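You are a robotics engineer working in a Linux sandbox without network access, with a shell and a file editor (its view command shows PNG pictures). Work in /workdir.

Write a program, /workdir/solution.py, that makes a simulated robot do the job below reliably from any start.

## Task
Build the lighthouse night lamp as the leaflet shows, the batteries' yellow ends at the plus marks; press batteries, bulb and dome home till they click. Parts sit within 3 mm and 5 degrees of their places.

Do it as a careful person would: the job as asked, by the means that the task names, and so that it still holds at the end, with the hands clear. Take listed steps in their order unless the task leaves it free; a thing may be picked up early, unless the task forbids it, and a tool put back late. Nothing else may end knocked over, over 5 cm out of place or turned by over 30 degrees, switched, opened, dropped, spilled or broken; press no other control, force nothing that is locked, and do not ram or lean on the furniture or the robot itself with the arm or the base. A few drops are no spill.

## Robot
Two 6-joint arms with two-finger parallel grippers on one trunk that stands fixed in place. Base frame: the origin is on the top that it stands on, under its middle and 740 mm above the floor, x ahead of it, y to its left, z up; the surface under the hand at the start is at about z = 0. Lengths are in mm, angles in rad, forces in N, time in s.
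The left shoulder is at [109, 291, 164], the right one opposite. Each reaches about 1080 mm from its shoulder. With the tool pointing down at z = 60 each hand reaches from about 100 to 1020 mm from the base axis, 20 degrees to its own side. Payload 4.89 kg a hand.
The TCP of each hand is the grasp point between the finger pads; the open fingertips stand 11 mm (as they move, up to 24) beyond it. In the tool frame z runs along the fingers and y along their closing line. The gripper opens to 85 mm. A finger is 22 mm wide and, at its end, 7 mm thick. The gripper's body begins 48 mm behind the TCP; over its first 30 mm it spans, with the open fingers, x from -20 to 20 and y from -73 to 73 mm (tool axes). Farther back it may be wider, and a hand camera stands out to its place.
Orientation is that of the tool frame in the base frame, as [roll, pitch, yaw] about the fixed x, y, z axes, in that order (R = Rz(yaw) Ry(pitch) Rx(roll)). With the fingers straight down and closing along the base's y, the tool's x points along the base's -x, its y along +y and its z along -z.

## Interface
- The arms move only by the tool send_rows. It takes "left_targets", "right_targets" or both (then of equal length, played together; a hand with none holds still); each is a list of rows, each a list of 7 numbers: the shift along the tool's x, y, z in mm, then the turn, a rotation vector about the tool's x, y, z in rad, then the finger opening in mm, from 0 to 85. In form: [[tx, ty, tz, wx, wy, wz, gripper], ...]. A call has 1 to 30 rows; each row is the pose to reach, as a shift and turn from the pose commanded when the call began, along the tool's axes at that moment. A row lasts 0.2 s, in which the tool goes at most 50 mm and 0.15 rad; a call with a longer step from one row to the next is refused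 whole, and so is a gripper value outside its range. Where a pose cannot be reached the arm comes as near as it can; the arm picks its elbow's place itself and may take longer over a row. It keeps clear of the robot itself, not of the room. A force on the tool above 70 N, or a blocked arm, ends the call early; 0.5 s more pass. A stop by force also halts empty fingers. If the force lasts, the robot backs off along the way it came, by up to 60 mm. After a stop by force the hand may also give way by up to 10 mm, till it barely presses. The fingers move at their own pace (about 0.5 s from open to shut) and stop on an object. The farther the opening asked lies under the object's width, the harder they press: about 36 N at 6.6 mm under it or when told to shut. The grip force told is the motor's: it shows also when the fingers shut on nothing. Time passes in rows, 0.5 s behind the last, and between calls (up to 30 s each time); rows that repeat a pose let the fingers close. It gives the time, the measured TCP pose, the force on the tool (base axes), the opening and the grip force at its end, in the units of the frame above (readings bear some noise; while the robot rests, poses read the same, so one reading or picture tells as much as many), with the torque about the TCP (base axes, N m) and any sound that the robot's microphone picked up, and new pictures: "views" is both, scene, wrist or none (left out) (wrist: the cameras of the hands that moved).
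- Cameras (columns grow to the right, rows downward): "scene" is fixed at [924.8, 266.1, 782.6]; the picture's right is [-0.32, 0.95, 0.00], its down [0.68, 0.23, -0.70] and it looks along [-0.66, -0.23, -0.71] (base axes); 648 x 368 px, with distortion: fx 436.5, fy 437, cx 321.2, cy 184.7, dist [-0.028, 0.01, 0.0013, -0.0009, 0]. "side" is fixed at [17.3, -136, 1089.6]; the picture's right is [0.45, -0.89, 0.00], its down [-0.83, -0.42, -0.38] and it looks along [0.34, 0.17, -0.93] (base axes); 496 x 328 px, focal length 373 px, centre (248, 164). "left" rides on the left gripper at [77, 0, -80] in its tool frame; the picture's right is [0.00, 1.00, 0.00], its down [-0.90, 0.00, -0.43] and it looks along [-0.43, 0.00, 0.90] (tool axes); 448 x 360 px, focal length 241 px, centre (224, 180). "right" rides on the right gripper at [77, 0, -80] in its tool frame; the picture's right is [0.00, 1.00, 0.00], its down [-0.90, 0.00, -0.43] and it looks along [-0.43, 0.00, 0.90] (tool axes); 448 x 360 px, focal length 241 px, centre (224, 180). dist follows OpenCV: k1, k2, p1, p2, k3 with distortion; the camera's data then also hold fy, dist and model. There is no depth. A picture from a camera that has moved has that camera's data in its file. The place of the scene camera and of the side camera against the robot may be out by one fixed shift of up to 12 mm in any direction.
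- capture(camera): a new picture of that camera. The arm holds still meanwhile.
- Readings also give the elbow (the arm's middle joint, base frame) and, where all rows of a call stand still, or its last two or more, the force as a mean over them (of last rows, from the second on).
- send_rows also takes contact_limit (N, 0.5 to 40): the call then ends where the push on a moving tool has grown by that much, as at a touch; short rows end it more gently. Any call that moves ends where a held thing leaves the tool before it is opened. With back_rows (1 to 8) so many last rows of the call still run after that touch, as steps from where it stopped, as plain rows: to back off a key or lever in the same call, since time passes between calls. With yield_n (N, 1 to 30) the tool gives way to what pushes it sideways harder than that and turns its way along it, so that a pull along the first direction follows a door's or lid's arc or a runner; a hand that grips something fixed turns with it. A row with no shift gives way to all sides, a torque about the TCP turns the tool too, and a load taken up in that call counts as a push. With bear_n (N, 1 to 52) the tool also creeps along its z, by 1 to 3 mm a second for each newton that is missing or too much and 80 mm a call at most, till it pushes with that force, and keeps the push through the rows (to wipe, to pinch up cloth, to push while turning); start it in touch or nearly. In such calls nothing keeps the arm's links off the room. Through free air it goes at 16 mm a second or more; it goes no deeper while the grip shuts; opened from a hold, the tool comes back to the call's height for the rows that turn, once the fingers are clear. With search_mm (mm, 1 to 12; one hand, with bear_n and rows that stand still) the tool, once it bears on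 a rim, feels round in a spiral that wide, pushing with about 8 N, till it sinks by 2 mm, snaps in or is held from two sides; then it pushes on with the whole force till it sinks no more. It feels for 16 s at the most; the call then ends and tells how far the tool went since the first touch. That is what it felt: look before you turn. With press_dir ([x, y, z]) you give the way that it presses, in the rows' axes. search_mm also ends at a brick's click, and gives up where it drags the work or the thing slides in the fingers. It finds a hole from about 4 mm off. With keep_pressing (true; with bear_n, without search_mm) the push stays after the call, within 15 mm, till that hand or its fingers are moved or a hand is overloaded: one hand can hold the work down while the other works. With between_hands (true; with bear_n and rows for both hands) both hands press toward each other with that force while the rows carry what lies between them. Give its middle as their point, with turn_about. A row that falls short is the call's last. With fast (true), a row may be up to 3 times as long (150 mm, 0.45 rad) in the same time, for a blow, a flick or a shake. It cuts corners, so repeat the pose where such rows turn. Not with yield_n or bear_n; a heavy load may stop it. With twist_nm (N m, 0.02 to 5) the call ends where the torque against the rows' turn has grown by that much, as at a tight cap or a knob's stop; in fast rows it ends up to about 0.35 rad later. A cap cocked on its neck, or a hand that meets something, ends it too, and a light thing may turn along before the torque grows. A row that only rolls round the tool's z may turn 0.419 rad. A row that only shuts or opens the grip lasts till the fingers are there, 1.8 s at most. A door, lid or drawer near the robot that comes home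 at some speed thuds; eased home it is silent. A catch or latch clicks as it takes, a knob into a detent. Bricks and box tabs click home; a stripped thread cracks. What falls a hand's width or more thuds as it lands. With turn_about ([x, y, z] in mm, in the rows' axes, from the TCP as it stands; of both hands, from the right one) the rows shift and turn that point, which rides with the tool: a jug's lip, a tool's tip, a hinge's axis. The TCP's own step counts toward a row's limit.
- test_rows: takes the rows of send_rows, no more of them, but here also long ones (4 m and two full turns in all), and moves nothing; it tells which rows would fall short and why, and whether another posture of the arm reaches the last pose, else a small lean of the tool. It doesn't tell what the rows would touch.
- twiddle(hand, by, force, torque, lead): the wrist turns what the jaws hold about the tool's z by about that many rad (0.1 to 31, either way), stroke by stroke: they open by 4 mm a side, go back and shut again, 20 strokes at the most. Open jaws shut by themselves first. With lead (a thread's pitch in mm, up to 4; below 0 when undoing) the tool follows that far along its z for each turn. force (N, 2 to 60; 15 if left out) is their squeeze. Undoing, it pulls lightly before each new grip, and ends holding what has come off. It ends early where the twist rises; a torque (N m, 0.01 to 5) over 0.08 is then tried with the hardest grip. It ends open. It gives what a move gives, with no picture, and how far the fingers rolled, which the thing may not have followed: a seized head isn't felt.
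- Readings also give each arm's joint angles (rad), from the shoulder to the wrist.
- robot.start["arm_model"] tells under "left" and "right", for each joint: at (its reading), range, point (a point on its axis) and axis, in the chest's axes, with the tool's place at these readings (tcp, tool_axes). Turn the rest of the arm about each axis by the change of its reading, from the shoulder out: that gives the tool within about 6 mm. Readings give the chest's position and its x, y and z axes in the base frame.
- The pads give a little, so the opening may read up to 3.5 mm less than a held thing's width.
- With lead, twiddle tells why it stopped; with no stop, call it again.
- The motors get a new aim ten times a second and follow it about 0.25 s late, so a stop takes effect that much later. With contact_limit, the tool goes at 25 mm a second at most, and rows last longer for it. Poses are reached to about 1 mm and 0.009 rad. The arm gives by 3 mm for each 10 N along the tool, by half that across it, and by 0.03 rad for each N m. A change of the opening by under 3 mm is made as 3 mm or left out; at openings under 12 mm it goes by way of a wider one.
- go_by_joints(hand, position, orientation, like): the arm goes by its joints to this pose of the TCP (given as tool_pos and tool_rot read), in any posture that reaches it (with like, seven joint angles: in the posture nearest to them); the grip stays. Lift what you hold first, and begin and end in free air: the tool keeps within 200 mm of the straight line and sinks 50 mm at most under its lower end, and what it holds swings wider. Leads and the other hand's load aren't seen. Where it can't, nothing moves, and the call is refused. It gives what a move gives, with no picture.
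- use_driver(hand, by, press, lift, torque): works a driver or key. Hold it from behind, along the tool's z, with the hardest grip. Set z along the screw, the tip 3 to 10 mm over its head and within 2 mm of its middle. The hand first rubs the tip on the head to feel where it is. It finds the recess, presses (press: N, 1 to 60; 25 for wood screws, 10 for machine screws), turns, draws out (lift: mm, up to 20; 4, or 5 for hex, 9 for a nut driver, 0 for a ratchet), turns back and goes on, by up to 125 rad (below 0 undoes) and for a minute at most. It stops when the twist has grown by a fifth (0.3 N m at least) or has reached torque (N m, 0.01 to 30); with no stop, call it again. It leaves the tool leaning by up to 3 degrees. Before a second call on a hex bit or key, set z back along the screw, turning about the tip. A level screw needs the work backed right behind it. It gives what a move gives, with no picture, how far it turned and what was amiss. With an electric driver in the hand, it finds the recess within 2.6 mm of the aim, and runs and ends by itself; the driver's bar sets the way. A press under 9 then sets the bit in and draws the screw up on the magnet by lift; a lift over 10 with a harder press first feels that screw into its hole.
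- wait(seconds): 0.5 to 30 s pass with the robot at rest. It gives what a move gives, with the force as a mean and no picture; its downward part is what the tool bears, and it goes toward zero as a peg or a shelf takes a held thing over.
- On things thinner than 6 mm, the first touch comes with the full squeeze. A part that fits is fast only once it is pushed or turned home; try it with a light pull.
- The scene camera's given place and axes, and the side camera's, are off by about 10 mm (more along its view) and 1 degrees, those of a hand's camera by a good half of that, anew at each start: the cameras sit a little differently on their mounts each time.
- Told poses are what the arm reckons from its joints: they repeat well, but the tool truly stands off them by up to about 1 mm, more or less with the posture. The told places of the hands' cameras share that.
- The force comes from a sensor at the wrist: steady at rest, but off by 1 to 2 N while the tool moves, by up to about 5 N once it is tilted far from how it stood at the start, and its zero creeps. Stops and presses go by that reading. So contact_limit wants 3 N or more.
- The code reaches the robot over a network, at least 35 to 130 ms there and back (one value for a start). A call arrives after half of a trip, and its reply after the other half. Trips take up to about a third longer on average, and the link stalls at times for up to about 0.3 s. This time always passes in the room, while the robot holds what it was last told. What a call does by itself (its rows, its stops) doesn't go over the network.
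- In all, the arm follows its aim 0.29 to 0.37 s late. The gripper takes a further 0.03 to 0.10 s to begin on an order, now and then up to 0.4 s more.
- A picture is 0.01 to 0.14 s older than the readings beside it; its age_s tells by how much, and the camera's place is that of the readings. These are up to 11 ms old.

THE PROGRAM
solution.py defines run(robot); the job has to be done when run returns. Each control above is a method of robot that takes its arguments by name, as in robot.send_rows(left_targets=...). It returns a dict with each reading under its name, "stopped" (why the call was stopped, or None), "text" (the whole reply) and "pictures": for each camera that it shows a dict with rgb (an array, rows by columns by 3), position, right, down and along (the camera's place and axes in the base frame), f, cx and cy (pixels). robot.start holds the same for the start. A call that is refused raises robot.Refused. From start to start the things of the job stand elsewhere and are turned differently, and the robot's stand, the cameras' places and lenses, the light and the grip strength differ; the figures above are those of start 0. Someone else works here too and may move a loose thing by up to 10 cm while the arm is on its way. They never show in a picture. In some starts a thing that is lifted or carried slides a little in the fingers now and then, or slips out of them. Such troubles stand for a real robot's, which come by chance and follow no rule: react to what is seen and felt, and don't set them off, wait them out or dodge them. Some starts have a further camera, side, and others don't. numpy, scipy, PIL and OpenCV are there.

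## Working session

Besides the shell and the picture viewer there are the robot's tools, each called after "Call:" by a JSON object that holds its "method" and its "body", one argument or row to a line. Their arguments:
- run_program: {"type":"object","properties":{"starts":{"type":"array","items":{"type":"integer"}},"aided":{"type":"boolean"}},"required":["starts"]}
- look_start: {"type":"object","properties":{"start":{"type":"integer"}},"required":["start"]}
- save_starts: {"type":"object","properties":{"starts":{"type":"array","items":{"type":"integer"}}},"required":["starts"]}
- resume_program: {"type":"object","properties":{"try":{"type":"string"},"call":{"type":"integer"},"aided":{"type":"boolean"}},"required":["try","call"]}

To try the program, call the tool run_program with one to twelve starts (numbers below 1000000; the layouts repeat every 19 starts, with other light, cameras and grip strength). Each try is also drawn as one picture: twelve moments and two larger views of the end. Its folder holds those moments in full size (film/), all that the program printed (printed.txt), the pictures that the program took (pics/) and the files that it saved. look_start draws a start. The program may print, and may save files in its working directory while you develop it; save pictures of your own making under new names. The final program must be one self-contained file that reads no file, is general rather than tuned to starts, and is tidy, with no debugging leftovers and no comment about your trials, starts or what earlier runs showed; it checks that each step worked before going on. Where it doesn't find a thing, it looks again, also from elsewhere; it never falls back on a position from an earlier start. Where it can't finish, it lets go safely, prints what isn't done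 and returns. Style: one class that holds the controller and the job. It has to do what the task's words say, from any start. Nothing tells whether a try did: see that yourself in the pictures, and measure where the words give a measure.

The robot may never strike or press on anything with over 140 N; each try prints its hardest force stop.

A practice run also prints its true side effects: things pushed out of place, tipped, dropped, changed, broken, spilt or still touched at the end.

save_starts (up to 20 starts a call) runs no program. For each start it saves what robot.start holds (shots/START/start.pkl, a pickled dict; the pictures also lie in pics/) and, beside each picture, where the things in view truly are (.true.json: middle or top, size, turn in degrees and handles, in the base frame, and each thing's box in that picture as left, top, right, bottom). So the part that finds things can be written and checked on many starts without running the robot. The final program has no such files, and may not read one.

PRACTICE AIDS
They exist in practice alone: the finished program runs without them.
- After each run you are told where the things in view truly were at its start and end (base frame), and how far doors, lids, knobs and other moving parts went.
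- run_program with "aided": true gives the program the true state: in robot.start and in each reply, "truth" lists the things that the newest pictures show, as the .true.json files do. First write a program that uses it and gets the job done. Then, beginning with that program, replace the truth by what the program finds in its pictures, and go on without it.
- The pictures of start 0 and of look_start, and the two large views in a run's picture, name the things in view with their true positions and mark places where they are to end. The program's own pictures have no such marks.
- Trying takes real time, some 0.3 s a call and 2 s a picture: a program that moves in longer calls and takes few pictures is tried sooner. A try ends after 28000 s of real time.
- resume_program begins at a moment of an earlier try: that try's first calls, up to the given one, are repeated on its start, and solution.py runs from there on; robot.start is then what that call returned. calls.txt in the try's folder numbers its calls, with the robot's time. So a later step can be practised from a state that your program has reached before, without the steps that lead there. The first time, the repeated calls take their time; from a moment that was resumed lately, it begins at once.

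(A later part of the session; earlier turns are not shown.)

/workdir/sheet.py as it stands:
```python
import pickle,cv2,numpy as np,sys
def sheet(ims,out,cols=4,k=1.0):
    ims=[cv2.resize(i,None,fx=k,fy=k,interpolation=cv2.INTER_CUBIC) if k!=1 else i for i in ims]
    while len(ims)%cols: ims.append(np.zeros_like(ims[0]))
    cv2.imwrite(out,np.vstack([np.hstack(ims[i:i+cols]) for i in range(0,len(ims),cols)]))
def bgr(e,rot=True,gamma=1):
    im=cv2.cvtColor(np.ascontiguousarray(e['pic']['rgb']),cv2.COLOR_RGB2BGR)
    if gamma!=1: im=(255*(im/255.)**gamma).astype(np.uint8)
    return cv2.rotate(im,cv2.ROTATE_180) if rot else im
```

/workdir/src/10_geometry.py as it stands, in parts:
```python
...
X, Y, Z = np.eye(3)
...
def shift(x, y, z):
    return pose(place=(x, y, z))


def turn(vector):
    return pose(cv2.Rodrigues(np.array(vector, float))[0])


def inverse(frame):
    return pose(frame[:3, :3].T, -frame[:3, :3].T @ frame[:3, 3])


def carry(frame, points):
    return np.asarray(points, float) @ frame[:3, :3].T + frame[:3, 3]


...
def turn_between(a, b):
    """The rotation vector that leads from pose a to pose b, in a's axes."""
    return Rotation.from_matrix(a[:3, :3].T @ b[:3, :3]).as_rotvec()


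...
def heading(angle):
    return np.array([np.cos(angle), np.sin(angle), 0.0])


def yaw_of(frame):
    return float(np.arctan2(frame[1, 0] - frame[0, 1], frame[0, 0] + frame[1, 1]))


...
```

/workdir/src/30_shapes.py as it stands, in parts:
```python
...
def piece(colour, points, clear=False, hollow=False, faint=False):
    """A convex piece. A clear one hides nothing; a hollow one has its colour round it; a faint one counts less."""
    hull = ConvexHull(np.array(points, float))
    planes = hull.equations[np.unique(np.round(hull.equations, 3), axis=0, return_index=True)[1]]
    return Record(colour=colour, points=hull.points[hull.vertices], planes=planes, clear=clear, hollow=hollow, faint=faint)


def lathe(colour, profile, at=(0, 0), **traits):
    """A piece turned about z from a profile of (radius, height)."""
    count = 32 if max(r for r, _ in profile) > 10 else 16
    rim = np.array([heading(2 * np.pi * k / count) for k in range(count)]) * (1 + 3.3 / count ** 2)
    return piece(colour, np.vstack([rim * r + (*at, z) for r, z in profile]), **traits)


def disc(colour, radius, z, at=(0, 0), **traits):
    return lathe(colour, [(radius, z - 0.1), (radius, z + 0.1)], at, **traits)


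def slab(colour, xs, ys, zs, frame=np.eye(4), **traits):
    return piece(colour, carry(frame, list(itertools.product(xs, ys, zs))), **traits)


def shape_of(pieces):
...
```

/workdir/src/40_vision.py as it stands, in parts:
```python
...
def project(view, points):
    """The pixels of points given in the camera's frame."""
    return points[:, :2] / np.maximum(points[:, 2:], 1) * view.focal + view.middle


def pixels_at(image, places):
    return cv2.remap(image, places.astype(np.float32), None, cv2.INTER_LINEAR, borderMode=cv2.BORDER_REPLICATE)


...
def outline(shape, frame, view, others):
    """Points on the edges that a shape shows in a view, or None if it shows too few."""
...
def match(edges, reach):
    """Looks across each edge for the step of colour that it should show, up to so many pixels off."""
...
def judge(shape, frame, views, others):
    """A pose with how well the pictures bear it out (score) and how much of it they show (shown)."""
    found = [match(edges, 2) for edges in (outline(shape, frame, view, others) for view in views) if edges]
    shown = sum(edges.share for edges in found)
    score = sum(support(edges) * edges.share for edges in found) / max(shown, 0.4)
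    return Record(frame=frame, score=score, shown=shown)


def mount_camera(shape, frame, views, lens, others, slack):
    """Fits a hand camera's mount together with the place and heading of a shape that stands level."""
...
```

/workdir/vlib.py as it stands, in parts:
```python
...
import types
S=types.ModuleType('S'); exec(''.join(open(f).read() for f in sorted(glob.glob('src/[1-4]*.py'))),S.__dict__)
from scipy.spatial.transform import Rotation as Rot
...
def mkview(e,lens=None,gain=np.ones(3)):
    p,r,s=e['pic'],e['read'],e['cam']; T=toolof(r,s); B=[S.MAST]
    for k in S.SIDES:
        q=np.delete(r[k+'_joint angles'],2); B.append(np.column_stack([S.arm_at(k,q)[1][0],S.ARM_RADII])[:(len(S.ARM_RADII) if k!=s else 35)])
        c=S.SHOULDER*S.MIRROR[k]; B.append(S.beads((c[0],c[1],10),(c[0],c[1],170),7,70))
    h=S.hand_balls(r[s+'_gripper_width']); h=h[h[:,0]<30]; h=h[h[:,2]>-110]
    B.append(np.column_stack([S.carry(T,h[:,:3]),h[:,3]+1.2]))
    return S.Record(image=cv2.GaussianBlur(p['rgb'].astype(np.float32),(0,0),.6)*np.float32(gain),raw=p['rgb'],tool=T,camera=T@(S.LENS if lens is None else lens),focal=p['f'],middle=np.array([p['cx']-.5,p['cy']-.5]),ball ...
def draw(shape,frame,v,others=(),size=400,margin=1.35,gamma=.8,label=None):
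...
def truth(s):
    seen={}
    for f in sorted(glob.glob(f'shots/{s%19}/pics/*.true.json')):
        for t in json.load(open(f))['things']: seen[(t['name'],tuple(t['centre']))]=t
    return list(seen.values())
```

View /workdir/v/a.png

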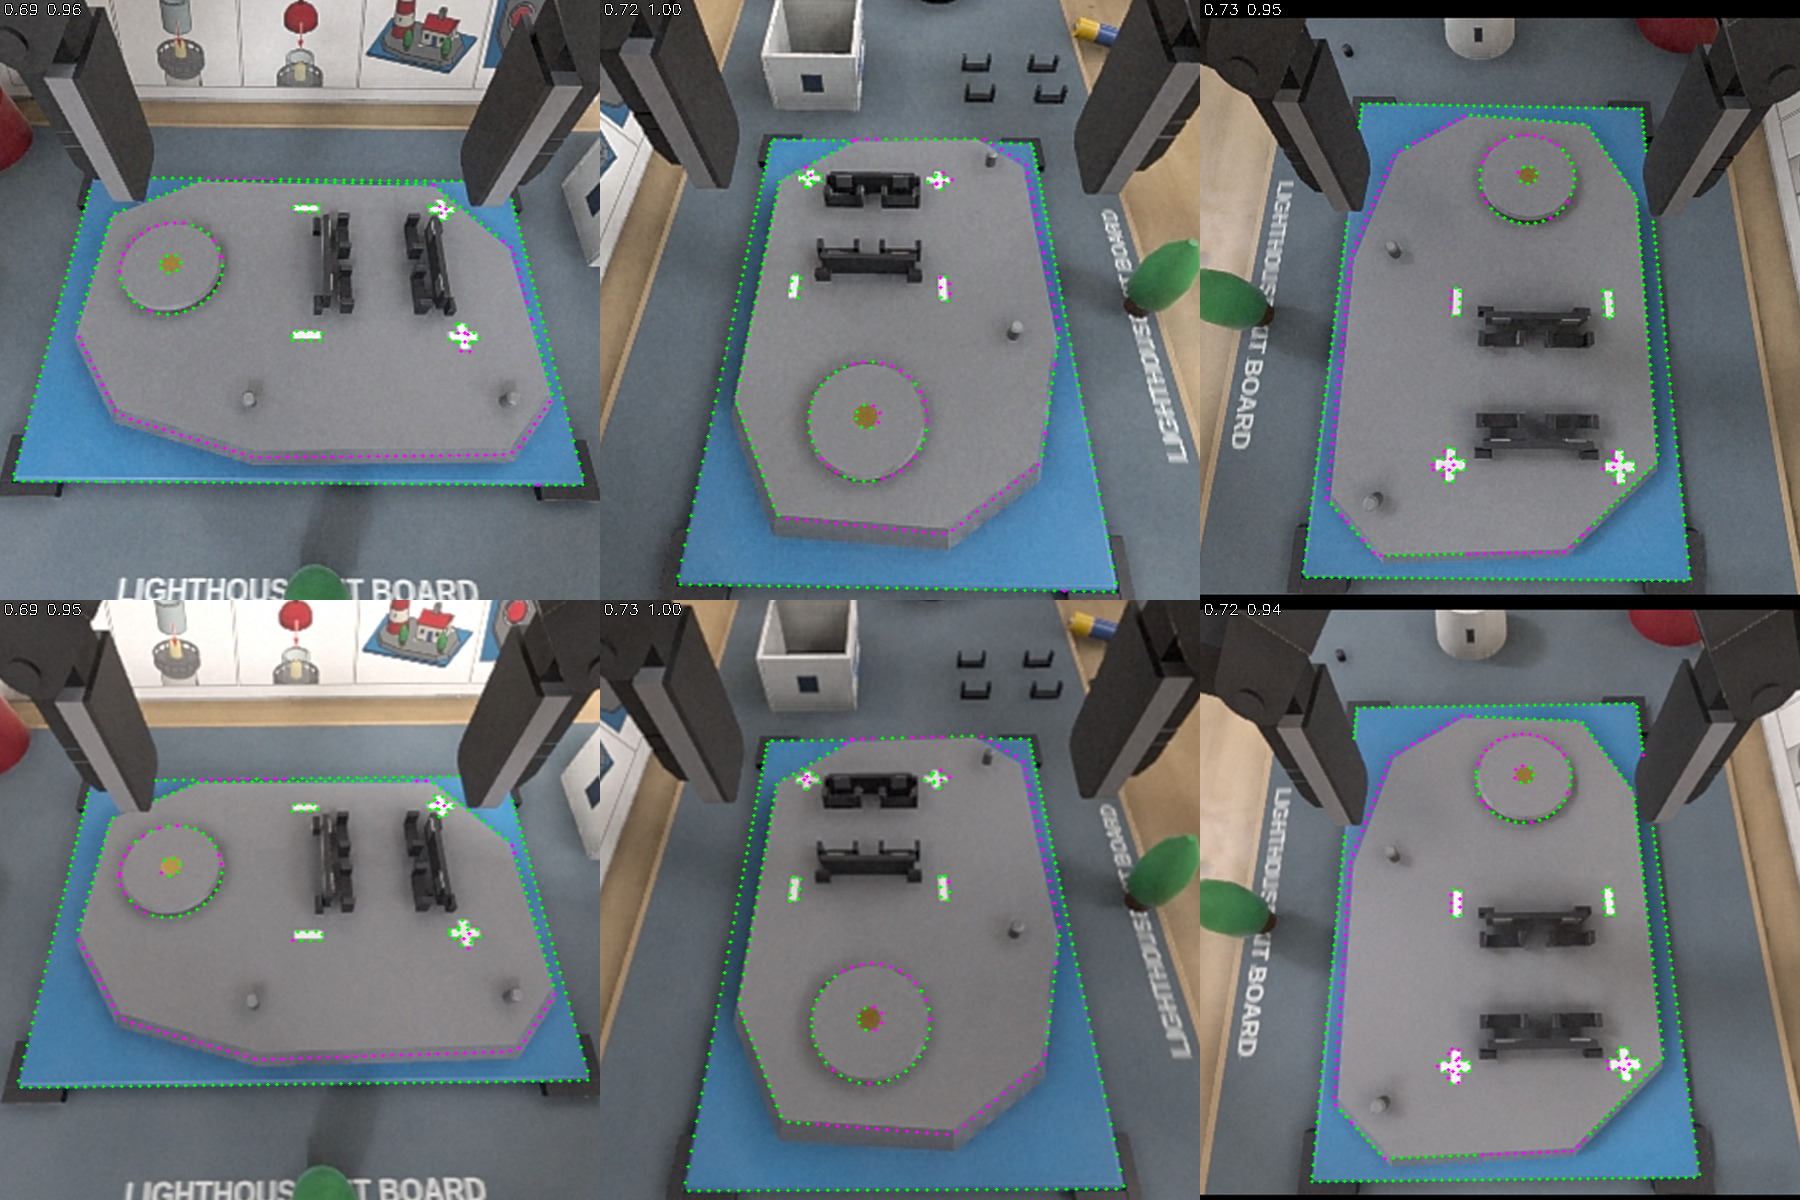

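```bash
cd /workdir && sed -i "s/exec(''.join(open(f).read() for f in sorted(glob.glob('src\/\[1-4\]\*.py'))),S.__dict__)/exec(''.join(open(f).read() for f in sorted(glob.glob('src\/[1-4]*.py'))).replace('return Record(points=points[keep],','return Record(piece=piece[keep],points=points[keep],'),S.__dict__)/" vlib.py && cat >> vlib.py <<'E'
from scipy.optimize import least_squares
def refit(make,P,inst,reach=2.5,fixed=(),sig=3):
    """inst: list of (frame,views,others); one update of the shape parameters"""
    sh=make(P); E=[]
    for F,V,O in inst:
        for v in V:
            e=S.outline(sh,F,v,O)
            if e: S.match(e,reach); E.append((S.inverse(v.camera)@F,e))
    keys=[k for k in P if k not in fixed]; x0=np.array([P[k] for k in keys],float)
    def res(x):
        s=make({**P,**dict(zip(keys,x))}); out=[]
        for L,e in E:
            p=S.project(e.view,S.carry(L,s.points)); sg=np.where(sh.hollow[e.piece],-1,1)[:,None]; n=e.normals*sg
            h=np.maximum.reduceat(n@p.T,[a for a,b in s.spans],axis=1)[np.arange(len(n)),e.piece]
            out.append(h-(n*e.goals).sum(1))
        return np.concatenate(out)
    w0=np.concatenate([e.merits*e.weights for _,e in E]); r=res(x0)
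    J=np.column_stack([(res(x0+.1*d)-res(x0-.1*d))/.2 for d in np.eye(len(x0))]); dx=np.zeros(len(x0))
    for _ in range(8):
        w=w0/(1+((r+J@dx)/(.3*reach))**2)**2; H=J.T@(J*w[:,None])+np.eye(len(x0))*sig; dx=-np.linalg.solve(H,J.T@(w*r))
    return {**P,**dict(zip(keys,x0+dx))}
def show(P): print(' '.join(f'{k}={v:.2f}' for k,v in P.items()))
RUNS=sorted(glob.glob('runs/009_*')+glob.glob('runs/010_*'))
E
cat > fitbase.py <<'E'
from vlib import *
OUT=[(-56,71),(74,70),(110,28),(112,-50),(91,-73),(-20,-75),(-80,-58),(-106,-20),(-101,47)]
P=dict(hx=40,hy=15,mx=37,my=37,ml=7,mw=2,mz=20.2,ph=6,sx=-64,sy=13,sr=24.5,sr2=23.5,sh=26,dr=4.5,sc=104,top=20,p1x=-21,p2x=91,py=-52,pr=2.7,pz=27,w0=25.5,w1=28,wy=23,wz=33.5,c0=14.5,c1=20.5,ci=7.5,co=10,cz=31,by=15,k0=30,k1=33.5,ky0=19.5,ky1=26.5,kz=27)
for i,(x,y) in enumerate(OUT): P[f'x{i}']=x; P[f'y{i}']=y
def make(P):
    p=S.Record(**P); O=np.array([(P[f'x{i}'],P[f'y{i}']) for i in range(9)]); H=S.shift(p.hx,p.hy,0)
    L=[S.slab('blue',(-125,125),(-85,85),(0,p.ph)),S.piece('grey',[(x,y,p.top) for x,y in O]+[(x,y,p.ph) for x,y in O*p.sc/100]),S.lathe('grey',[(p.sr,p.top),(p.sr,p.sh-1.5),(p.sr2,p.sh)],(p.sx,p.sy)),S.disc('yellow',p.dr,p.sh,(p.sx,p.sy))]
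    for y in (p.my,-p.my):
        L+=[S.slab('white',(x-p.ml,x+p.ml),(y-p.mw,y+p.mw),(p.mz-.2,p.mz),H) for x in(-p.mx,p.mx)]+[S.slab('white',(p.mx-p.mw,p.mx+p.mw),(y-p.ml,y+p.ml),(p.mz-.2,p.mz),H)]
    L+=[S.lathe('grey',[(p.pr,p.top),(p.pr,p.pz)],(x,p.py)) for x in (p.p1x,p.p2x)]
    for s in (1,-1):
        L.append(S.slab('black',(s*p.w0,s*p.w1),(-p.wy,p.wy),(p.top,p.wz),H))
        for t in (1,-1):
            L.append(S.slab('black',(s*p.k0,s*p.k1),(t*p.ky0,t*p.ky1),(p.top,p.kz),H))
            for u in (1,-1): L.append(S.slab('black',(s*p.c0,s*p.c1),(t*p.by+u*p.ci,t*p.by+u*p.co),(p.top,p.cz),H))
    return S.shape_of(L)
sets=[]
for d in RUNS:
    L=pickle.load(open(d+'/log.pkl','rb')); s=int(d.split('start')[1]); y0=[t for t in truth(s) if 'island' in t['name']][0]['centre'][1]
    for side in S.SIDES: sets.append(S.Record(d=d,side=side,V=[mkview(e) for e in L if e['cam']==side and e['name'] in('cal','first')],F0=S.shift(335,y0,9)@S.turn(-S.Z*np.pi/2)))
for it,reach in enumerate((4,3,2,2,1.5)):
    sh=make(P)
    for t in sets: t.F,t.lens=S.mount_camera(sh,t.F0,t.V,S.LENS,[],[20,20,.1])
    P=refit(make,P,[(t.F,t.V[1:],[]) for t in sets],reach,fixed=('top',)); 
show(P)
for t in sets:
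    d=S.inverse(S.LENS)@t.lens; print(t.d[5:],t.side,np.round((t.F-t.F0)[:2,3],2),round(np.degrees(S.yaw_of(t.F))+90,2),np.round(d[:3,3],1),np.round(S.turn_between(np.eye(4),d),3),[round(S.judge(sh,t.F,[v],[]).score,2) for v in t.V])
pickle.dump(P,open('Pbase.pkl','wb'))
sheet([draw(make(P),t.F,v,size=640,margin=.85) for t in (sets[0],sets[7]) for v in t.V[1:]],'v/a.png',3)
cal={}
for t in sets:
    g=np.median(np.vstack([S.pixels_at(v.image,S.project(v,S.carry(S.inverse(v.camera)@t.F,[(x,y,20) for x in range(-30,0,5) for y in range(-40,60,8)]))[None])[0] for v in t.V]),0)
    cal[t.d,t.side]=dict(lens=t.lens,F=t.F,gain=g.mean()/g)
print(np.round([c['gain'] for c in cal.values()],2).tolist())
pickle.dump(cal,open('cal.pkl','wb'))
E
time python3 fitbase.py
```

```text
hx=40.05 hy=16.02 mx=36.93 my=36.98 ml=6.71 mw=2.12 mz=19.96 ph=6.31 sx=-64.02 sy=14.01 sr=23.41 sr2=23.51 sh=25.42 dr=4.60 sc=106.79 top=20.00 p1x=-21.69 p2x=90.68 py=-52.44 pr=2.52 pz=28.03 w0=25.75 w1=28.92 wy=22.76 wz=32.56 c0=15.36 c1=20.81 ci=7.96 co=10.24 cz=30.61 by=15.48 k0=29.77 k1=33.35 ky0=19.18 ky1=26.26 kz=25.16 x0=-54.73 y0=71.63 x1=74.73 y1=69.43 x2=109.07 y2=28.44 x3=111.55 y3=-48.24 x4=88.05 y4=-71.35 x5=-18.10 y5=-73.20 x6=-79.30 y6=-56.53 x7=-105.34 y7=-18.58 x8=-100.71 y8=47.95
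009_start11 left [-0.16 -0.53] -0.44 [ 3.  -0.7 -0.1] [-0.011  0.015 -0.005] [np.float64(0.85), np.float64(0.8), np.float64(0.83), np.float64(0.78)]
009_start11 right [-0.39 -0.06] -0.04 [ 9.2 -3.4  4.3] [-0.003  0.006  0.003] [np.float64(0.84), np.float64(0.82), np.float64(0.84), np.float64(0.79)]
009_start2 left [-0.12 -0.69] -0.15 [-2.5 -5.1 -5.8] [-0.003  0.001  0.01 ] [np.float64(0.88), np.float64(0.82), np.float64(0.85), np.float64(0.83)]
009_start2 right [-0.02 -0.14] 0.15 [-2.3  4.7  7. ] [-0.001  0.001 -0.006] [np.float64(0.88), np.float64(0.82), np.float64(0.84), np.float64(0.82)]
010_start1 left [-0.19 -0.38] -0.36 [ 5.  -6.5 -4.4] [0.006 0.008 0.001] [np.float64(0.75), np.float64(0.72), np.float64(0.74), np.float64(0.74)]
010_start1 right [-0.23 -0.11] -0.37 [-7.1 -0.3 -3.9] [ 0.003  0.002 -0.002] [np.float64(0.87), np.float64(0.8), np.float64(0.83), np.float64(0.8)]
010_start10 left [0.16 0.13] 0.16 [-2.4 -3.4  5.2] [-0.011 -0.007  0.01 ] [np.float64(0.86), np.float64(0.82), np.float64(0.84), np.float64(0.79)]
010_start10 right [-0.32  0.05] 0.14 [-3.7 -0.6 -7. ] [0.001 0.014 0.001] [np.float64(0.79), np.float64(0.78), np.float64(0.81), np.float64(0.78)]
010_start12 left [0.   0.08] -0.04 [-0.  -4.9  0.6] [-0.002  0.008  0.01 ] [np.float64(0.84), np.float64(0.81), np.float64(0.85), np.float64(0.79)]
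010_start12 right [ 0.2  -0.14] 0.42 [-5.8  5.3 -1.3] [-0.009  0.005 -0.017] [np.float64(0.87), np.float64(0.83), np.float64(0.86), np.float64(0.79)]
010_start16 left [-0.12 -0.18] 0.09 [ 4.4 -4.3 -4.1] [ 0.005  0.004 -0.   ] [np.float64(0.75), np.float64(0.72), np.float64(0.79), np.float64(0.75)]
010_start16 right [-0.24 -0.14] -0.04 [ 4.8  5.3 13.4] [0.004 0.005 0.005] [np.float64(0.79), np.float64(0.75), np.float64(0.77), np.float64(0.79)]
010_start18 left [-0.41 -0.24] -0.2 [ 5.8  3.2 -3. ] [-0.003  0.006  0.008] [np.float64(0.76), np.float64(0.75), np.float64(0.79), np.float64(0.74)]
010_start18 right [0.49 0.05] 0.16 [-2.3  1.2  6.7] [ 0.007 -0.005 -0.003] [np.float64(0.79), np.float64(0.77), np.float64(0.8), np.float64(0.78)]
010_start3 left [ 0.17 -0.06] -0.09 [ 3.  -5.3 -1.8] [-0.006 -0.004 -0.013] [np.float64(0.83), np.float64(0.79), np.float64(0.84), np.float64(0.8)]
010_start3 right [0.44 0.96] -0.06 [ 3.6 -2.6 -5.4] [-0.01   0.     0.012] [np.float64(0.85), np.float64(0.8), np.float64(0.83), np.float64(0.8)]
010_start4 left [ 0.18 -0.22] 0.12 [-1.5 -4.2 10.8] [-0.009 -0.009 -0.004] [np.float64(0.81), np.float64(0.76), np.float64(0.81), np.float64(0.77)]
010_start4 right [0.28 0.02] 0.08 [ 5.6 -1.8 -0.7] [-0.012  0.001 -0.008] [np.float64(0.82), np.float64(0.8), np.float64(0.83), np.float64(0.78)]
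010_start5 left [-0.    0.19] 0.04 [-4.   2.1  1.2] [ 0.004 -0.003  0.007] [np.float64(0.82), np.float64(0.8), np.float64(0.83), np.float64(0.76)]
010_start5 right [0.19 0.4 ] 0.06 [ 4.  -3.9  0.1] [ 0.002 -0.001  0.002] [np.float64(0.85), np.float64(0.81), np.float64(0.83), np.float64(0.79)]
010_start6 left [-0.26  0.11] -0.0 [-2.1 -2.4  2.9] [-0.001 -0.001 -0.002] [np.float64(0.83), np.float64(0.8), np.float64(0.83), np.float64(0.77)]
010_start6 right [ 0.08 -0.28] -0.15 [ 0.5 -0.4 -6.4] [-0.013 -0.005 -0.007] [np.float64(0.8), np.float64(0.79), np.float64(0.82), np.float64(0.79)]
010_start7 left [-0.15 -0.07] 0.05 [-2.6  0.8  6.8] [-0.001  0.004  0.006] [np.float64(0.79), np.float64(0.78), np.float64(0.8), np.float64(0.77)]
010_start7 right [-0.15 -0.2 ] 0.18 [-2.1 -9.8 -0.9] [-0.007  0.002 -0.002] [np.float64(0.77), np.float64(0.77), np.float64(0.81), np.float64(0.79)]
[[1.0199999809265137, 1.0, 0.9800000190734863], [0.9900000095367432, 1.0099999904632568, 1.0099999904632568], [0.9800000190734863, 1.0, 1.0199999809265137], [0.9900000095367432, 1.0, 1.0099999904632568], [1.0099999904632568, 1.0099999904632568, 0.9800000190734863], [1.0199999809265137, 1.0099999904632568, 0.9700000286102295], [1.0199999809265137, 1.0, 0.9700000286102295], [1.0399999618530273, 1.0, 0.9599999785423279], [1.0, 1.0, 0.9900000095367432], [0.9900000095367432, 1.0, 1.0099999904632568], [1.0299999713897705, 1.0, 0.9700000286102295], [1.0199999809265137, 1.0, 0.9800000190734863], [1.0399999618530273, 1.0, 0.9599999785423279], [1.0299999713897705, 1.0, 0.9700000286102295], [1.0099999904632568, 1.0099999904632568, 0.9900000095367432], [0.9800000190734863, 1.0099999904632568, 1.0099999904632568], [1.0299999713897705, 1.0199999809265137, 0.949999988079071], [1.0299999713897705, 1.0099999904632568,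 0.9599999785423279], [1.0299999713897705, 1.0, 0.9599999785423279], [1.0099999904632568, 1.0, 0.9800000190734863], [1.0299999713897705, 1.0, 0.9599999785423279], [0.9800000190734863, 1.0099999904632568, 1.0], [1.0299999713897705, 1.0, 0.9700000286102295], [1.0299999713897705, 1.0099999904632568, 0.9599999785423279]]
real	0m43.982s
user	0m44.165s
sys	0m0.543s
```

View /workdir/v/a.png

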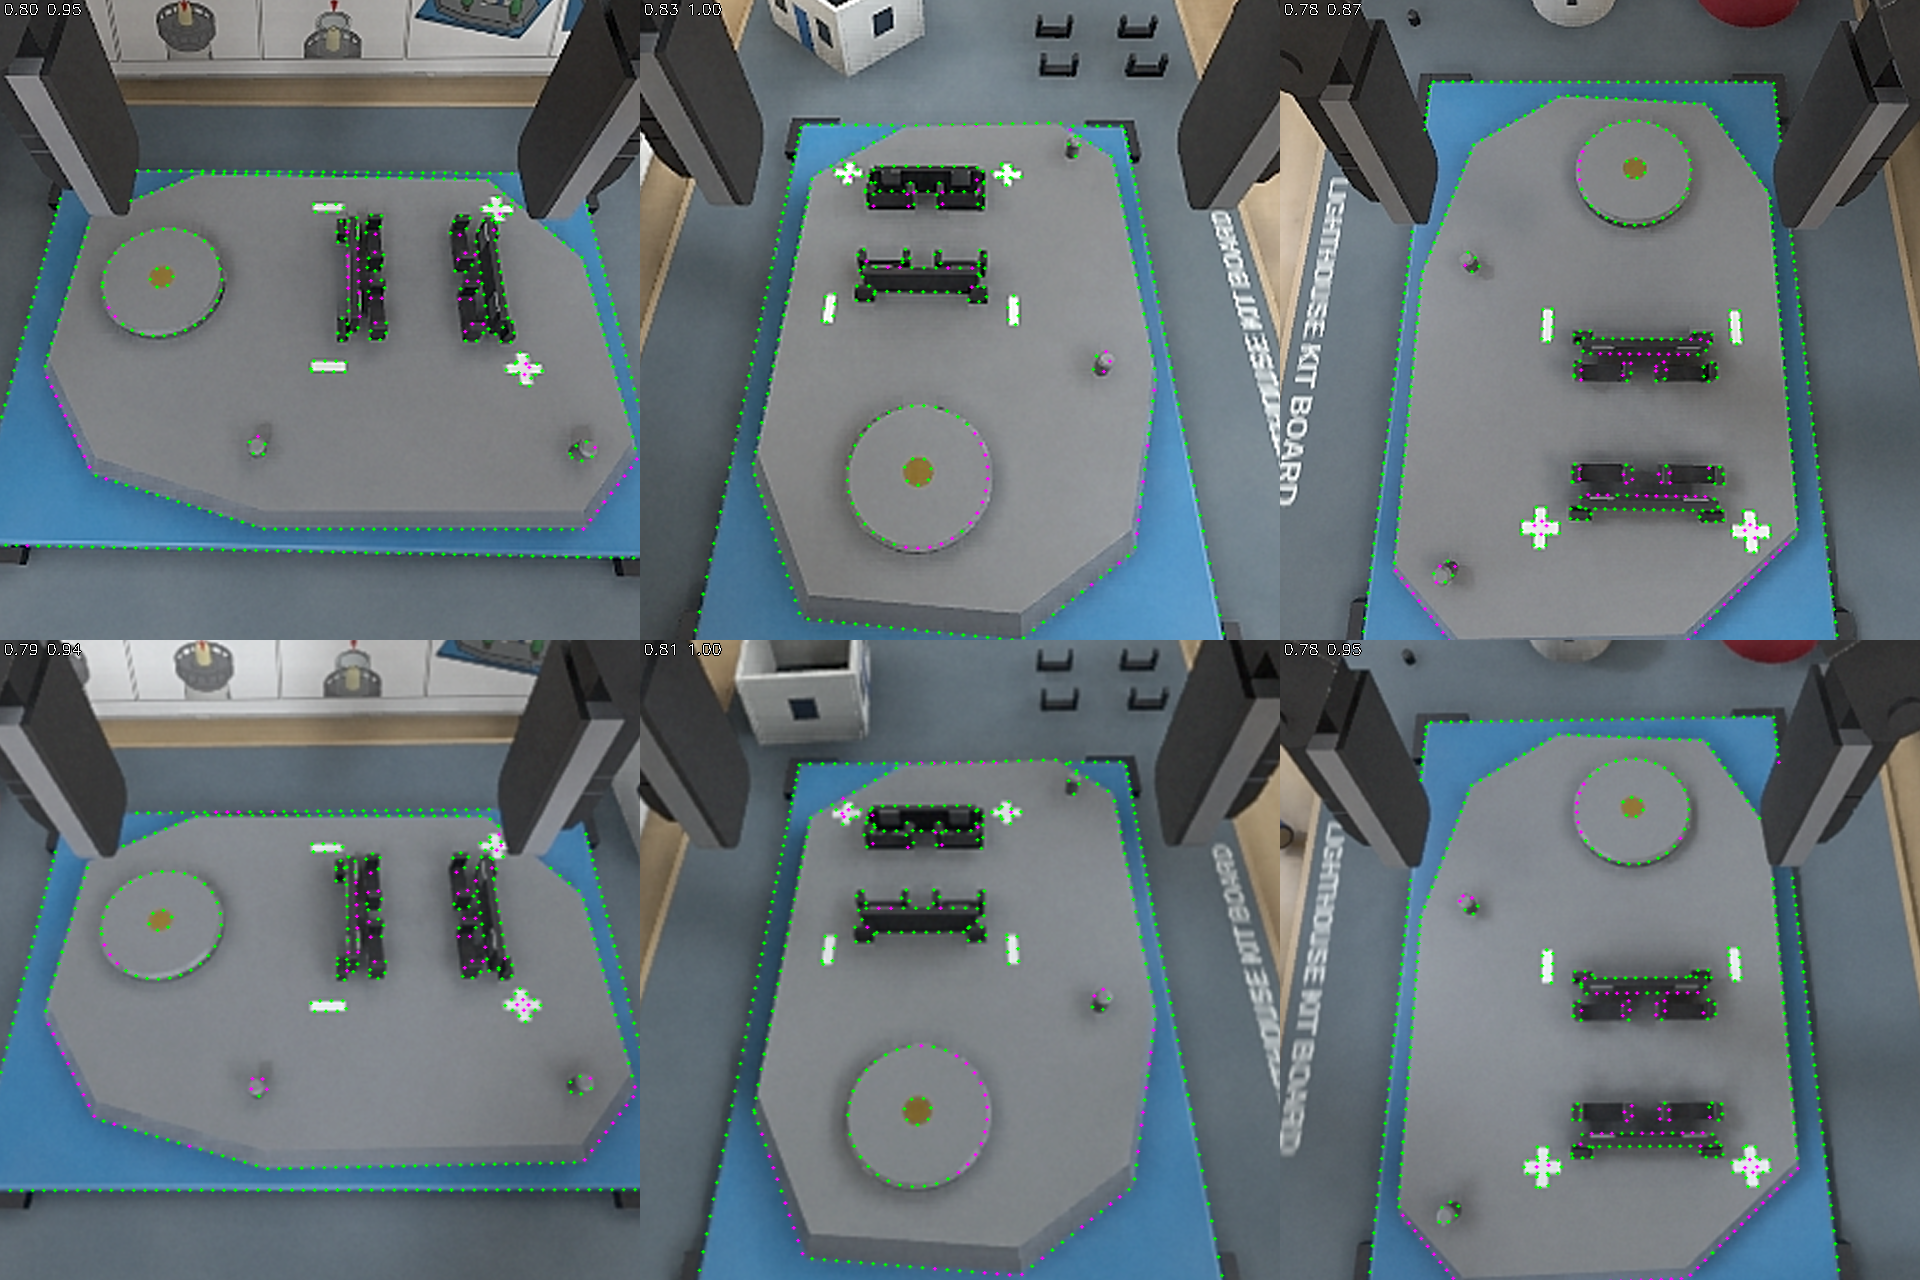

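```bash
cd /workdir && python3 - <<'E'
s=open('fitbase.py').read()
s=s.replace("def make(P):","P=pickle.load(open('Pbase.pkl','rb'))\nfor i in range(9): P.setdefault(f'u{i}',P[f'x{i}']*1.068); P.setdefault(f'v{i}',P[f'y{i}']*1.068)\nP['sr']=24.5\ndef make(P):")
s=s.replace("[(x,y,p.ph) for x,y in O*p.sc/100]),","[(P[f'u{i}'],P[f'v{i}'],p.ph) for i in range(9)]),S.piece('grey',[(x,y,p.top+z) for x,y in O for z in (0,.1)],clear=True),S.disc('grey',p.sr2,p.sh,(p.sx,p.sy)),")
s=s.replace("[(p.sr,p.top),(p.sr,p.sh-1.5),(p.sr2,p.sh)]","[(p.sr,p.top),(p.sr,p.sh-1.5)]")
s=s.replace("L+=[S.lathe('grey',[(p.pr,p.top),(p.pr,p.pz)],(x,p.py)) for x in (p.p1x,p.p2x)]","L+=[S.lathe('grey',[(p.pr,p.top),(p.pr,p.pz)],(x,p.py)) for x in (p.p1x,p.p2x)]+[S.disc('grey',p.pr,p.pz,(x,p.py)) for x in (p.p1x,p.p2x)]")
s=s.replace("e['name'] in('cal','first')]","e['name'] in('cal','first','survey')]").replace("t.V[1:]","t.V[1:4]").replace("for t in sets:\n    d=S.inverse","for t in sets[:12]:\n    d=S.inverse").replace("print(np.round([c['gain']","#").replace("round(S.judge(sh,t.F,[v],[]).score,2)","round(float(S.judge(sh,t.F,[v],[]).score),2)").replace("(4,3,2,2,1.5)","(3,2,2,1.5)").replace("for v in t.V]),0)","for v in t.V[:4]]),0)")
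open('fitbase.py','w').write(s)
E
python3 fitbase.py
cat > fitparts.py <<'E'
from vlib import *
import sys
cal=pickle.load(open('cal.pkl','rb'))
def ring(c):
    def make(P):
        p=S.Record(**P); L=[S.lathe(c,[(p.r0,0),(p.r1,p.h)]),S.disc(c,p.r1,p.h),S.lathe(c,[(p.s0,p.h),(p.s0,p.H-p.ch),(p.s1,p.H)]),S.disc(c,p.s1,p.H),S.disc('yellow',p.dr,p.H+.1)]
        if c=='white': L+=[S.slab('black',(-p.ww,p.ww),(p.wr-1,p.wr),(p.w0,p.w1),S.turn(S.Z*k*np.pi/2)) for k in range(4)]
        return S.shape_of(L)
    return make
def house(P):
    p=S.Record(**P)
    L=[S.slab('white',(-p.a,p.a),(-p.b,p.b),(0,p.h)),S.slab('white',(-p.a+p.t,p.a-p.t),(-p.b+p.t,p.b-p.t),(p.h,p.h+.1),clear=True,hollow=True),S.slab('blue',(-p.dw,p.dw),(-p.b-.4,-p.b),(p.d0,p.d1))]
    L+=[S.slab('black',(x-p.ww,x+p.ww),(-p.b-.4,-p.b),(p.w0,p.w1)) for x in (-p.wx,p.wx)]+[S.slab('black',(s*p.a,s*(p.a+.4)),(-p.ww,p.ww),(p.w0,p.w1)) for s in (1,-1)]
    return S.shape_of(L)
def roof(P):
    p=S.Record(**P)
    return S.shape_of([S.piece('red',[(x,y,z) for x in(-p.a,p.a) for y,z in((-p.b,p.e),(p.b,p.e),(-p.b,p.e+p.t),(p.b,p.e+p.t),(0,p.r))]),S.slab('grey',(-p.ca,p.ca),(-p.cb,p.cb),(15,p.h)),S.slab('black',(-p.k,p.k),(-p.k,p.k),(p.h,p.h+.3))])
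def gallery(P):
    p=S.Record(**P)
    return S.shape_of([S.lathe('black',[(p.s0,0),(p.s1,p.d0)]),S.lathe('black',[(p.R,p.d0),(p.R,p.d1)]),S.lathe('black',[(p.Rr,p.r0),(p.Rr,p.h)],clear=True),S.disc('black',p.Ri,p.hi,clear=True,hollow=True),S.lathe('black',[(p.b0,p.d1),(p.b0,p.bh-1)]),S.disc('black',p.b1,p.bh),S.disc('black',p.so,p.bh+.1)])
def tube(P):
    p=S.Record(**P)
    return S.shape_of([S.lathe('glass',[(p.R,0),(p.R,p.h)],clear=True),S.disc('glass',p.R,p.h,clear=True,faint=True)]+[S.disc('glass',p.r,z,clear=True,hollow=True,faint=True) for z in (0,p.h)])
def dome(P):
    p=S.Record(**P)
    return S.shape_of([S.lathe('red',[(p.pr,0),(p.pr,p.z0)]),S.lathe('red',[(p.r0,p.z0),(p.r1,9),(p.r2,13),(p.r3,17),(p.r4,21),(p.r5,p.z5)]),S.lathe('red',[(p.f,22),(p.f,p.h)])])
def tree(P):
    p=S.Record(**P)
    return S.shape_of([S.lathe('brown',[(p.t,0),(p.t,p.z0)]),S.lathe('green',[(p.r0,p.z0),(p.r1,15),(p.r2,21),(p.r3,28),(p.r4,36),(p.r5,44),(p.r6,50),(p.r7,p.h)])])
def battery(P):
    p=S.Record(**P)
    return S.shape_of([S.lathe('blue',[(p.r,p.z0),(p.r,p.z1)]),S.lathe('yellow',[(p.r2,p.z1),(p.r2,p.z2)])])
def bulb(P):
    p=S.Record(**P)
    return S.shape_of([S.lathe('grey',[(p.b0,0),(p.b1,1.2),(p.b1,p.z0)]),S.lathe('yellow',[(p.r0,p.z0),(p.r1,18),(p.r2,21),(p.r3,23),(p.r4,p.h)])])
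def R(r,w=False): return dict(r0=r,r1=r-2,h=30,s0=r-6,s1=r-7,H=36,ch=1.2,dr=4.6,**(dict(ww=3,wr=r-.7,w0=11,w1=20) if w else {}))
K={'widest tower ring':(ring('red'),R(29),18,('ch','H')),'second widest tower ring':(ring('white'),R(27,1),18,('ch','H')),'second narrowest tower ring':(ring('red'),R(25),18,('ch','H')),'narrowest tower ring':(ring('white'),R(23,1),18,('ch','H')),
'keeper house':(house,dict(a=37,b=30,h=40,t=3,dw=6,d0=1,d1=24,ww=5.5,wx=21,w0=15,w1=27),20,()),
'house roof':(roof,dict(a=40,b=32.5,e=5,t=1,r=26,ca=7,cb=7,h=46,k=4.5),23,()),
'lantern gallery':(gallery,dict(s0=21,s1=21,d0=7,d1=10,R=28,Rr=28,r0=19,h=21,Ri=25.5,hi=20,b0=12.5,b1=11.5,bh=16,so=4.8),10.5,()),
'lantern tube':(tube,dict(R=16.5,r=13,h=32),16,()),
'lantern dome':(dome,dict(pr=12.5,z0=5,r0=19.5,r1=19,r2=17.7,r3=15,r4=11,r5=4,z5=24.5,f=2,h=32),16,()),
'poplar tree':(tree,dict(t=6,z0=10,r0=8,r1=11,r2=12,r3=11.6,r4=10,r5=7,r6=4.5,r7=1,h=56),28,()),
'lamp battery':(battery,dict(r=7,r2=7,z0=0,z1=34,z2=49),25,()),
'lantern bulb':(bulb,dict(b0=3.5,b1=4.5,z0=6,r0=7,r1=7,r2=6,r3=4.7,r4=2.5,h=25),12.5,())}
if __name__=='__main__':
  LOG={d:pickle.load(open(d+'/log.pkl','rb')) for d in RUNS}; ims=[]
  try: PP=pickle.load(open('Pparts.pkl','rb'))
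  except: PP={}
  for n,(make,P,mid,fx) in K.items():
    if len(sys.argv)>1 and not any(a in n for a in sys.argv[1:]): continue
    inst=[]; sh=make(P)
    for d,L in LOG.items():
        for k in {e['name'] for e in L if isinstance(e['name'],tuple) and e['name'][0]==n}:
            es=[e for e in L if e['name']==k]; t=es[-1]['things'][k]
            if len(es)<2 or np.any(es[0]['things'][k]['centre']!=t['centre']): continue
            V=[mkview(e,cal[d,e['cam']]['lens'],cal[d,e['cam']]['gain']) for e in es]; c=t['centre']; tl=np.radians(t['tilt']); Y=S.turn(S.Z*np.radians(t['yaw'])); M=S.shift(0,0,-mid)
            if 'batt' in n:
                if abs(c[2]-7)>.1: continue
                G=[S.shift(*c)@Y@S.turn(S.Y*s*np.pi/2)@M for s in (1,-1)]; sl=[2,2,.01,1e-4,1e-4,.1]
            elif tl==0: G=[S.shift(c[0],c[1],t['foot_top_z'][0])@Y]; sl=[2,2,.01,1e-4,1e-4,.03]
            else:
                G=[S.shift(*c)@S.turn(S.heading(a)*tl)@Y@M for a in np.arange(0,6.28,.4)]; sl=[2,2,1,.1,.1,.2]
                if 'bulb' in n and t['tilt']==90: sl=[2,2,.01,1e-4,1e-4,.3]; G=[S.shift(0,0,(7 if c[2]<10 else 16)-c[2])@g for g in G]
            r=max((S.fit(sh,g,V,[],sl) for g in G),key=lambda r:r.score); inst.append(S.Record(F=r.frame,V=V,sl=sl,t=t,d=d,score=r.score))
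    for reach in (4,3,2,2,1.5):
        P=refit(make,P,[(i.F,i.V,[]) for i in inst],reach,fx,1); sh=make(P)
        for i in inst: r=S.fit(sh,i.F,i.V,[],i.sl,(3,2)); i.F,i.score=r.frame,r.score
    print(n,len(inst)); show(P); PP[n]=P
    print('  ',' '.join(f"{i.score:.2f}/{np.linalg.norm(S.carry(i.F,(0,0,mid))-i.t['centre']):.1f}"+(f"/T{i.t['tilt']}:{np.degrees(np.arccos(i.F[2,2])):.0f}" if i.t['tilt'] else '') for i in inst))
    o=sorted(inst,key=lambda i:i.score); ims+=[draw(sh,i.F,v,size=320,margin=1.1) for i in (o[0],o[len(o)//2],o[-1]) for v in i.V]
  pickle.dump(PP,open('Pparts.pkl','wb')); sheet(ims,'v/a.png',6)
E
time python3 fitparts.py ring house
```

```text
hx=40.03 hy=16.04 mx=36.91 my=36.97 ml=6.72 mw=2.12 mz=20.12 ph=6.38 sx=-64.00 sy=13.99 sr=24.11 sr2=23.48 sh=25.67 dr=4.59 sc=106.79 top=20.00 p1x=-21.70 p2x=90.73 py=-52.46 pr=2.56 pz=27.65 w0=25.78 w1=28.89 wy=22.70 wz=32.78 c0=15.36 c1=20.80 ci=7.96 co=10.22 cz=30.83 by=15.47 k0=29.78 k1=33.33 ky0=19.17 ky1=26.26 kz=25.35 x0=-54.27 y0=71.88 x1=74.86 y1=69.14 x2=108.56 y2=28.92 x3=111.89 y3=-47.82 x4=87.91 y4=-71.08 x5=-17.98 y5=-73.67 x6=-78.94 y6=-56.26 x7=-106.07 y7=-18.43 x8=-100.27 y8=48.23 u0=-58.54 v0=76.34 u1=79.87 v1=74.55 u2=116.82 v2=30.35 u3=119.09 v3=-51.46 u4=94.17 v4=-76.42 u5=-19.34 v5=-77.47 u6=-85.45 v6=-60.95 u7=-111.60 v7=-19.69 u8=-108.02 v8=51.65
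009_start11 left [-0.24 -0.48] -0.1 [ 3.3 -0.5 -0.2] [-0.011  0.015 -0.011] [0.85, 0.79, 0.82, 0.79, 0.84, 0.18, 0.75, 0.12]
009_start11 right [-0.39 -0.04] -0.05 [ 9.2 -3.3  4.3] [-0.003  0.006  0.003] [0.83, 0.81, 0.83, 0.8, 0.59, 0.0, 0.66, 0.17]
009_start2 left [-0.15 -0.68] -0.04 [-2.7 -4.8 -5.9] [-0.002  0.002  0.009] [0.87, 0.81, 0.85, 0.83, 0.29, 0.0, 0.42, 0.65]
009_start2 right [-0.06 -0.1 ] 0.05 [-2.3  5.   7. ] [-0.     0.001 -0.004] [0.86, 0.82, 0.83, 0.83, 0.44, 0.69, 0.0]
010_start1 left [-0.17 -0.36] -0.14 [ 4.7 -6.5 -4.4] [ 0.006  0.01  -0.003] [0.73, 0.72, 0.74, 0.74, 0.23, 0.69, 0.09]
010_start1 right [-0.28 -0.07] -0.1 [-7.1  0.  -4. ] [ 0.004  0.002 -0.007] [0.84, 0.79, 0.82, 0.79, 0.15, 0.72, 0.31]
010_start10 left [0.13 0.14] 0.09 [-2.4 -3.3  5.1] [-0.011 -0.007  0.011] [0.85, 0.8, 0.83, 0.79, 0.02, 0.54, 0.69]
010_start10 right [-0.37  0.07] -0.0 [-3.6 -0.7 -7.1] [0.    0.013 0.003] [0.78, 0.79, 0.8, 0.79, 0.76, 0.71, 0.0]
010_start12 left [-0.03  0.09] 0.02 [-0.1 -4.8  0.5] [-0.002  0.008  0.009] [0.84, 0.81, 0.84, 0.8, 0.32, 0.77, 0.12]
010_start12 right [ 0.12 -0.05] -0.09 [-5.3  5.9 -1.4] [-0.007  0.003 -0.009] [0.85, 0.82, 0.84, 0.79, 0.24, 0.69, 0.37]
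010_start16 left [-0.12 -0.14] -0.03 [ 4.4 -4.  -4.2] [0.005 0.004 0.002] [0.74, 0.73, 0.77, 0.75, 0.27, 0.71, 0.12]
010_start16 right [-0.24 -0.1 ] 0.06 [ 4.8  5.6 13.3] [0.005 0.005 0.003] [0.75, 0.74, 0.76, 0.78, 0.22, 0.67, 0.26]
widest tower ring 12
r0=28.92 r1=26.99 h=29.61 s0=22.76 s1=21.25 H=36.00 ch=1.20 dr=5.10
   0.85/0.3 0.83/0.8 0.81/0.3 0.83/0.2 0.84/0.2 0.75/0.4 0.77/0.4 0.81/0.3 0.77/0.1 0.81/0.4 0.84/0.5 0.75/0.2
second widest tower ring 11
r0=27.16 r1=25.06 h=29.82 s0=20.84 s1=19.41 H=36.00 ch=1.20 dr=4.73 ww=2.28 wr=26.18 w0=12.16 w1=19.94
   0.83/0.5/T17:17 0.81/0.8 0.78/0.4 0.83/0.4 0.85/0.5/T15:15 0.79/0.5 0.85/0.3 0.81/0.2/T14:14 0.83/0.5 0.84/0.3 0.77/0.1
second narrowest tower ring 12
r0=24.98 r1=22.91 h=29.65 s0=18.77 s1=17.17 H=36.00 ch=1.20 dr=5.06
   0.81/0.4 0.81/0.7 0.72/0.7/T16:17 0.81/0.4 0.83/0.3 0.71/0.2 0.74/0.5 0.79/0.3 0.73/0.4 0.78/0.5 0.83/0.5 0.80/0.2
narrowest tower ring 12
r0=23.13 r1=21.14 h=29.77 s0=16.82 s1=15.47 H=36.00 ch=1.20 dr=4.68 ww=2.15 wr=22.40 w0=12.70 w1=20.06
   0.80/0.4 0.81/0.7 0.80/0.2 0.82/0.3 0.79/0.1 0.79/0.1 0.77/0.5 0.85/0.3 0.78/0.2 0.81/0.7 0.79/0.3 0.78/0.3
keeper house 12
a=37.07 b=30.06 h=39.80 t=3.44 dw=6.14 d0=0.14 d1=25.34 ww=6.64 wx=20.92 w0=15.99 w1=27.23
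   0.90/0.3 0.88/0.9 0.89/0.3 0.90/0.1 0.92/0.1 0.86/0.5 0.85/0.5 0.89/0.2 0.87/0.4 0.83/0.7 0.88/0.4 0.84/0.2
house roof 11
a=40.04 b=32.59 e=6.56 t=0.79 r=27.06 ca=7.96 cb=6.93 h=45.74 k=3.81
   0.88/0.6 0.87/0.4 0.89/0.4 0.91/0.1 0.82/0.4 0.76/0.9 0.89/0.2 0.87/0.3 0.87/0.6 0.90/0.1/T11:11 0.85/0.4
real	0m10.379s
user	0m10.280s
sys	0m0.244s
```

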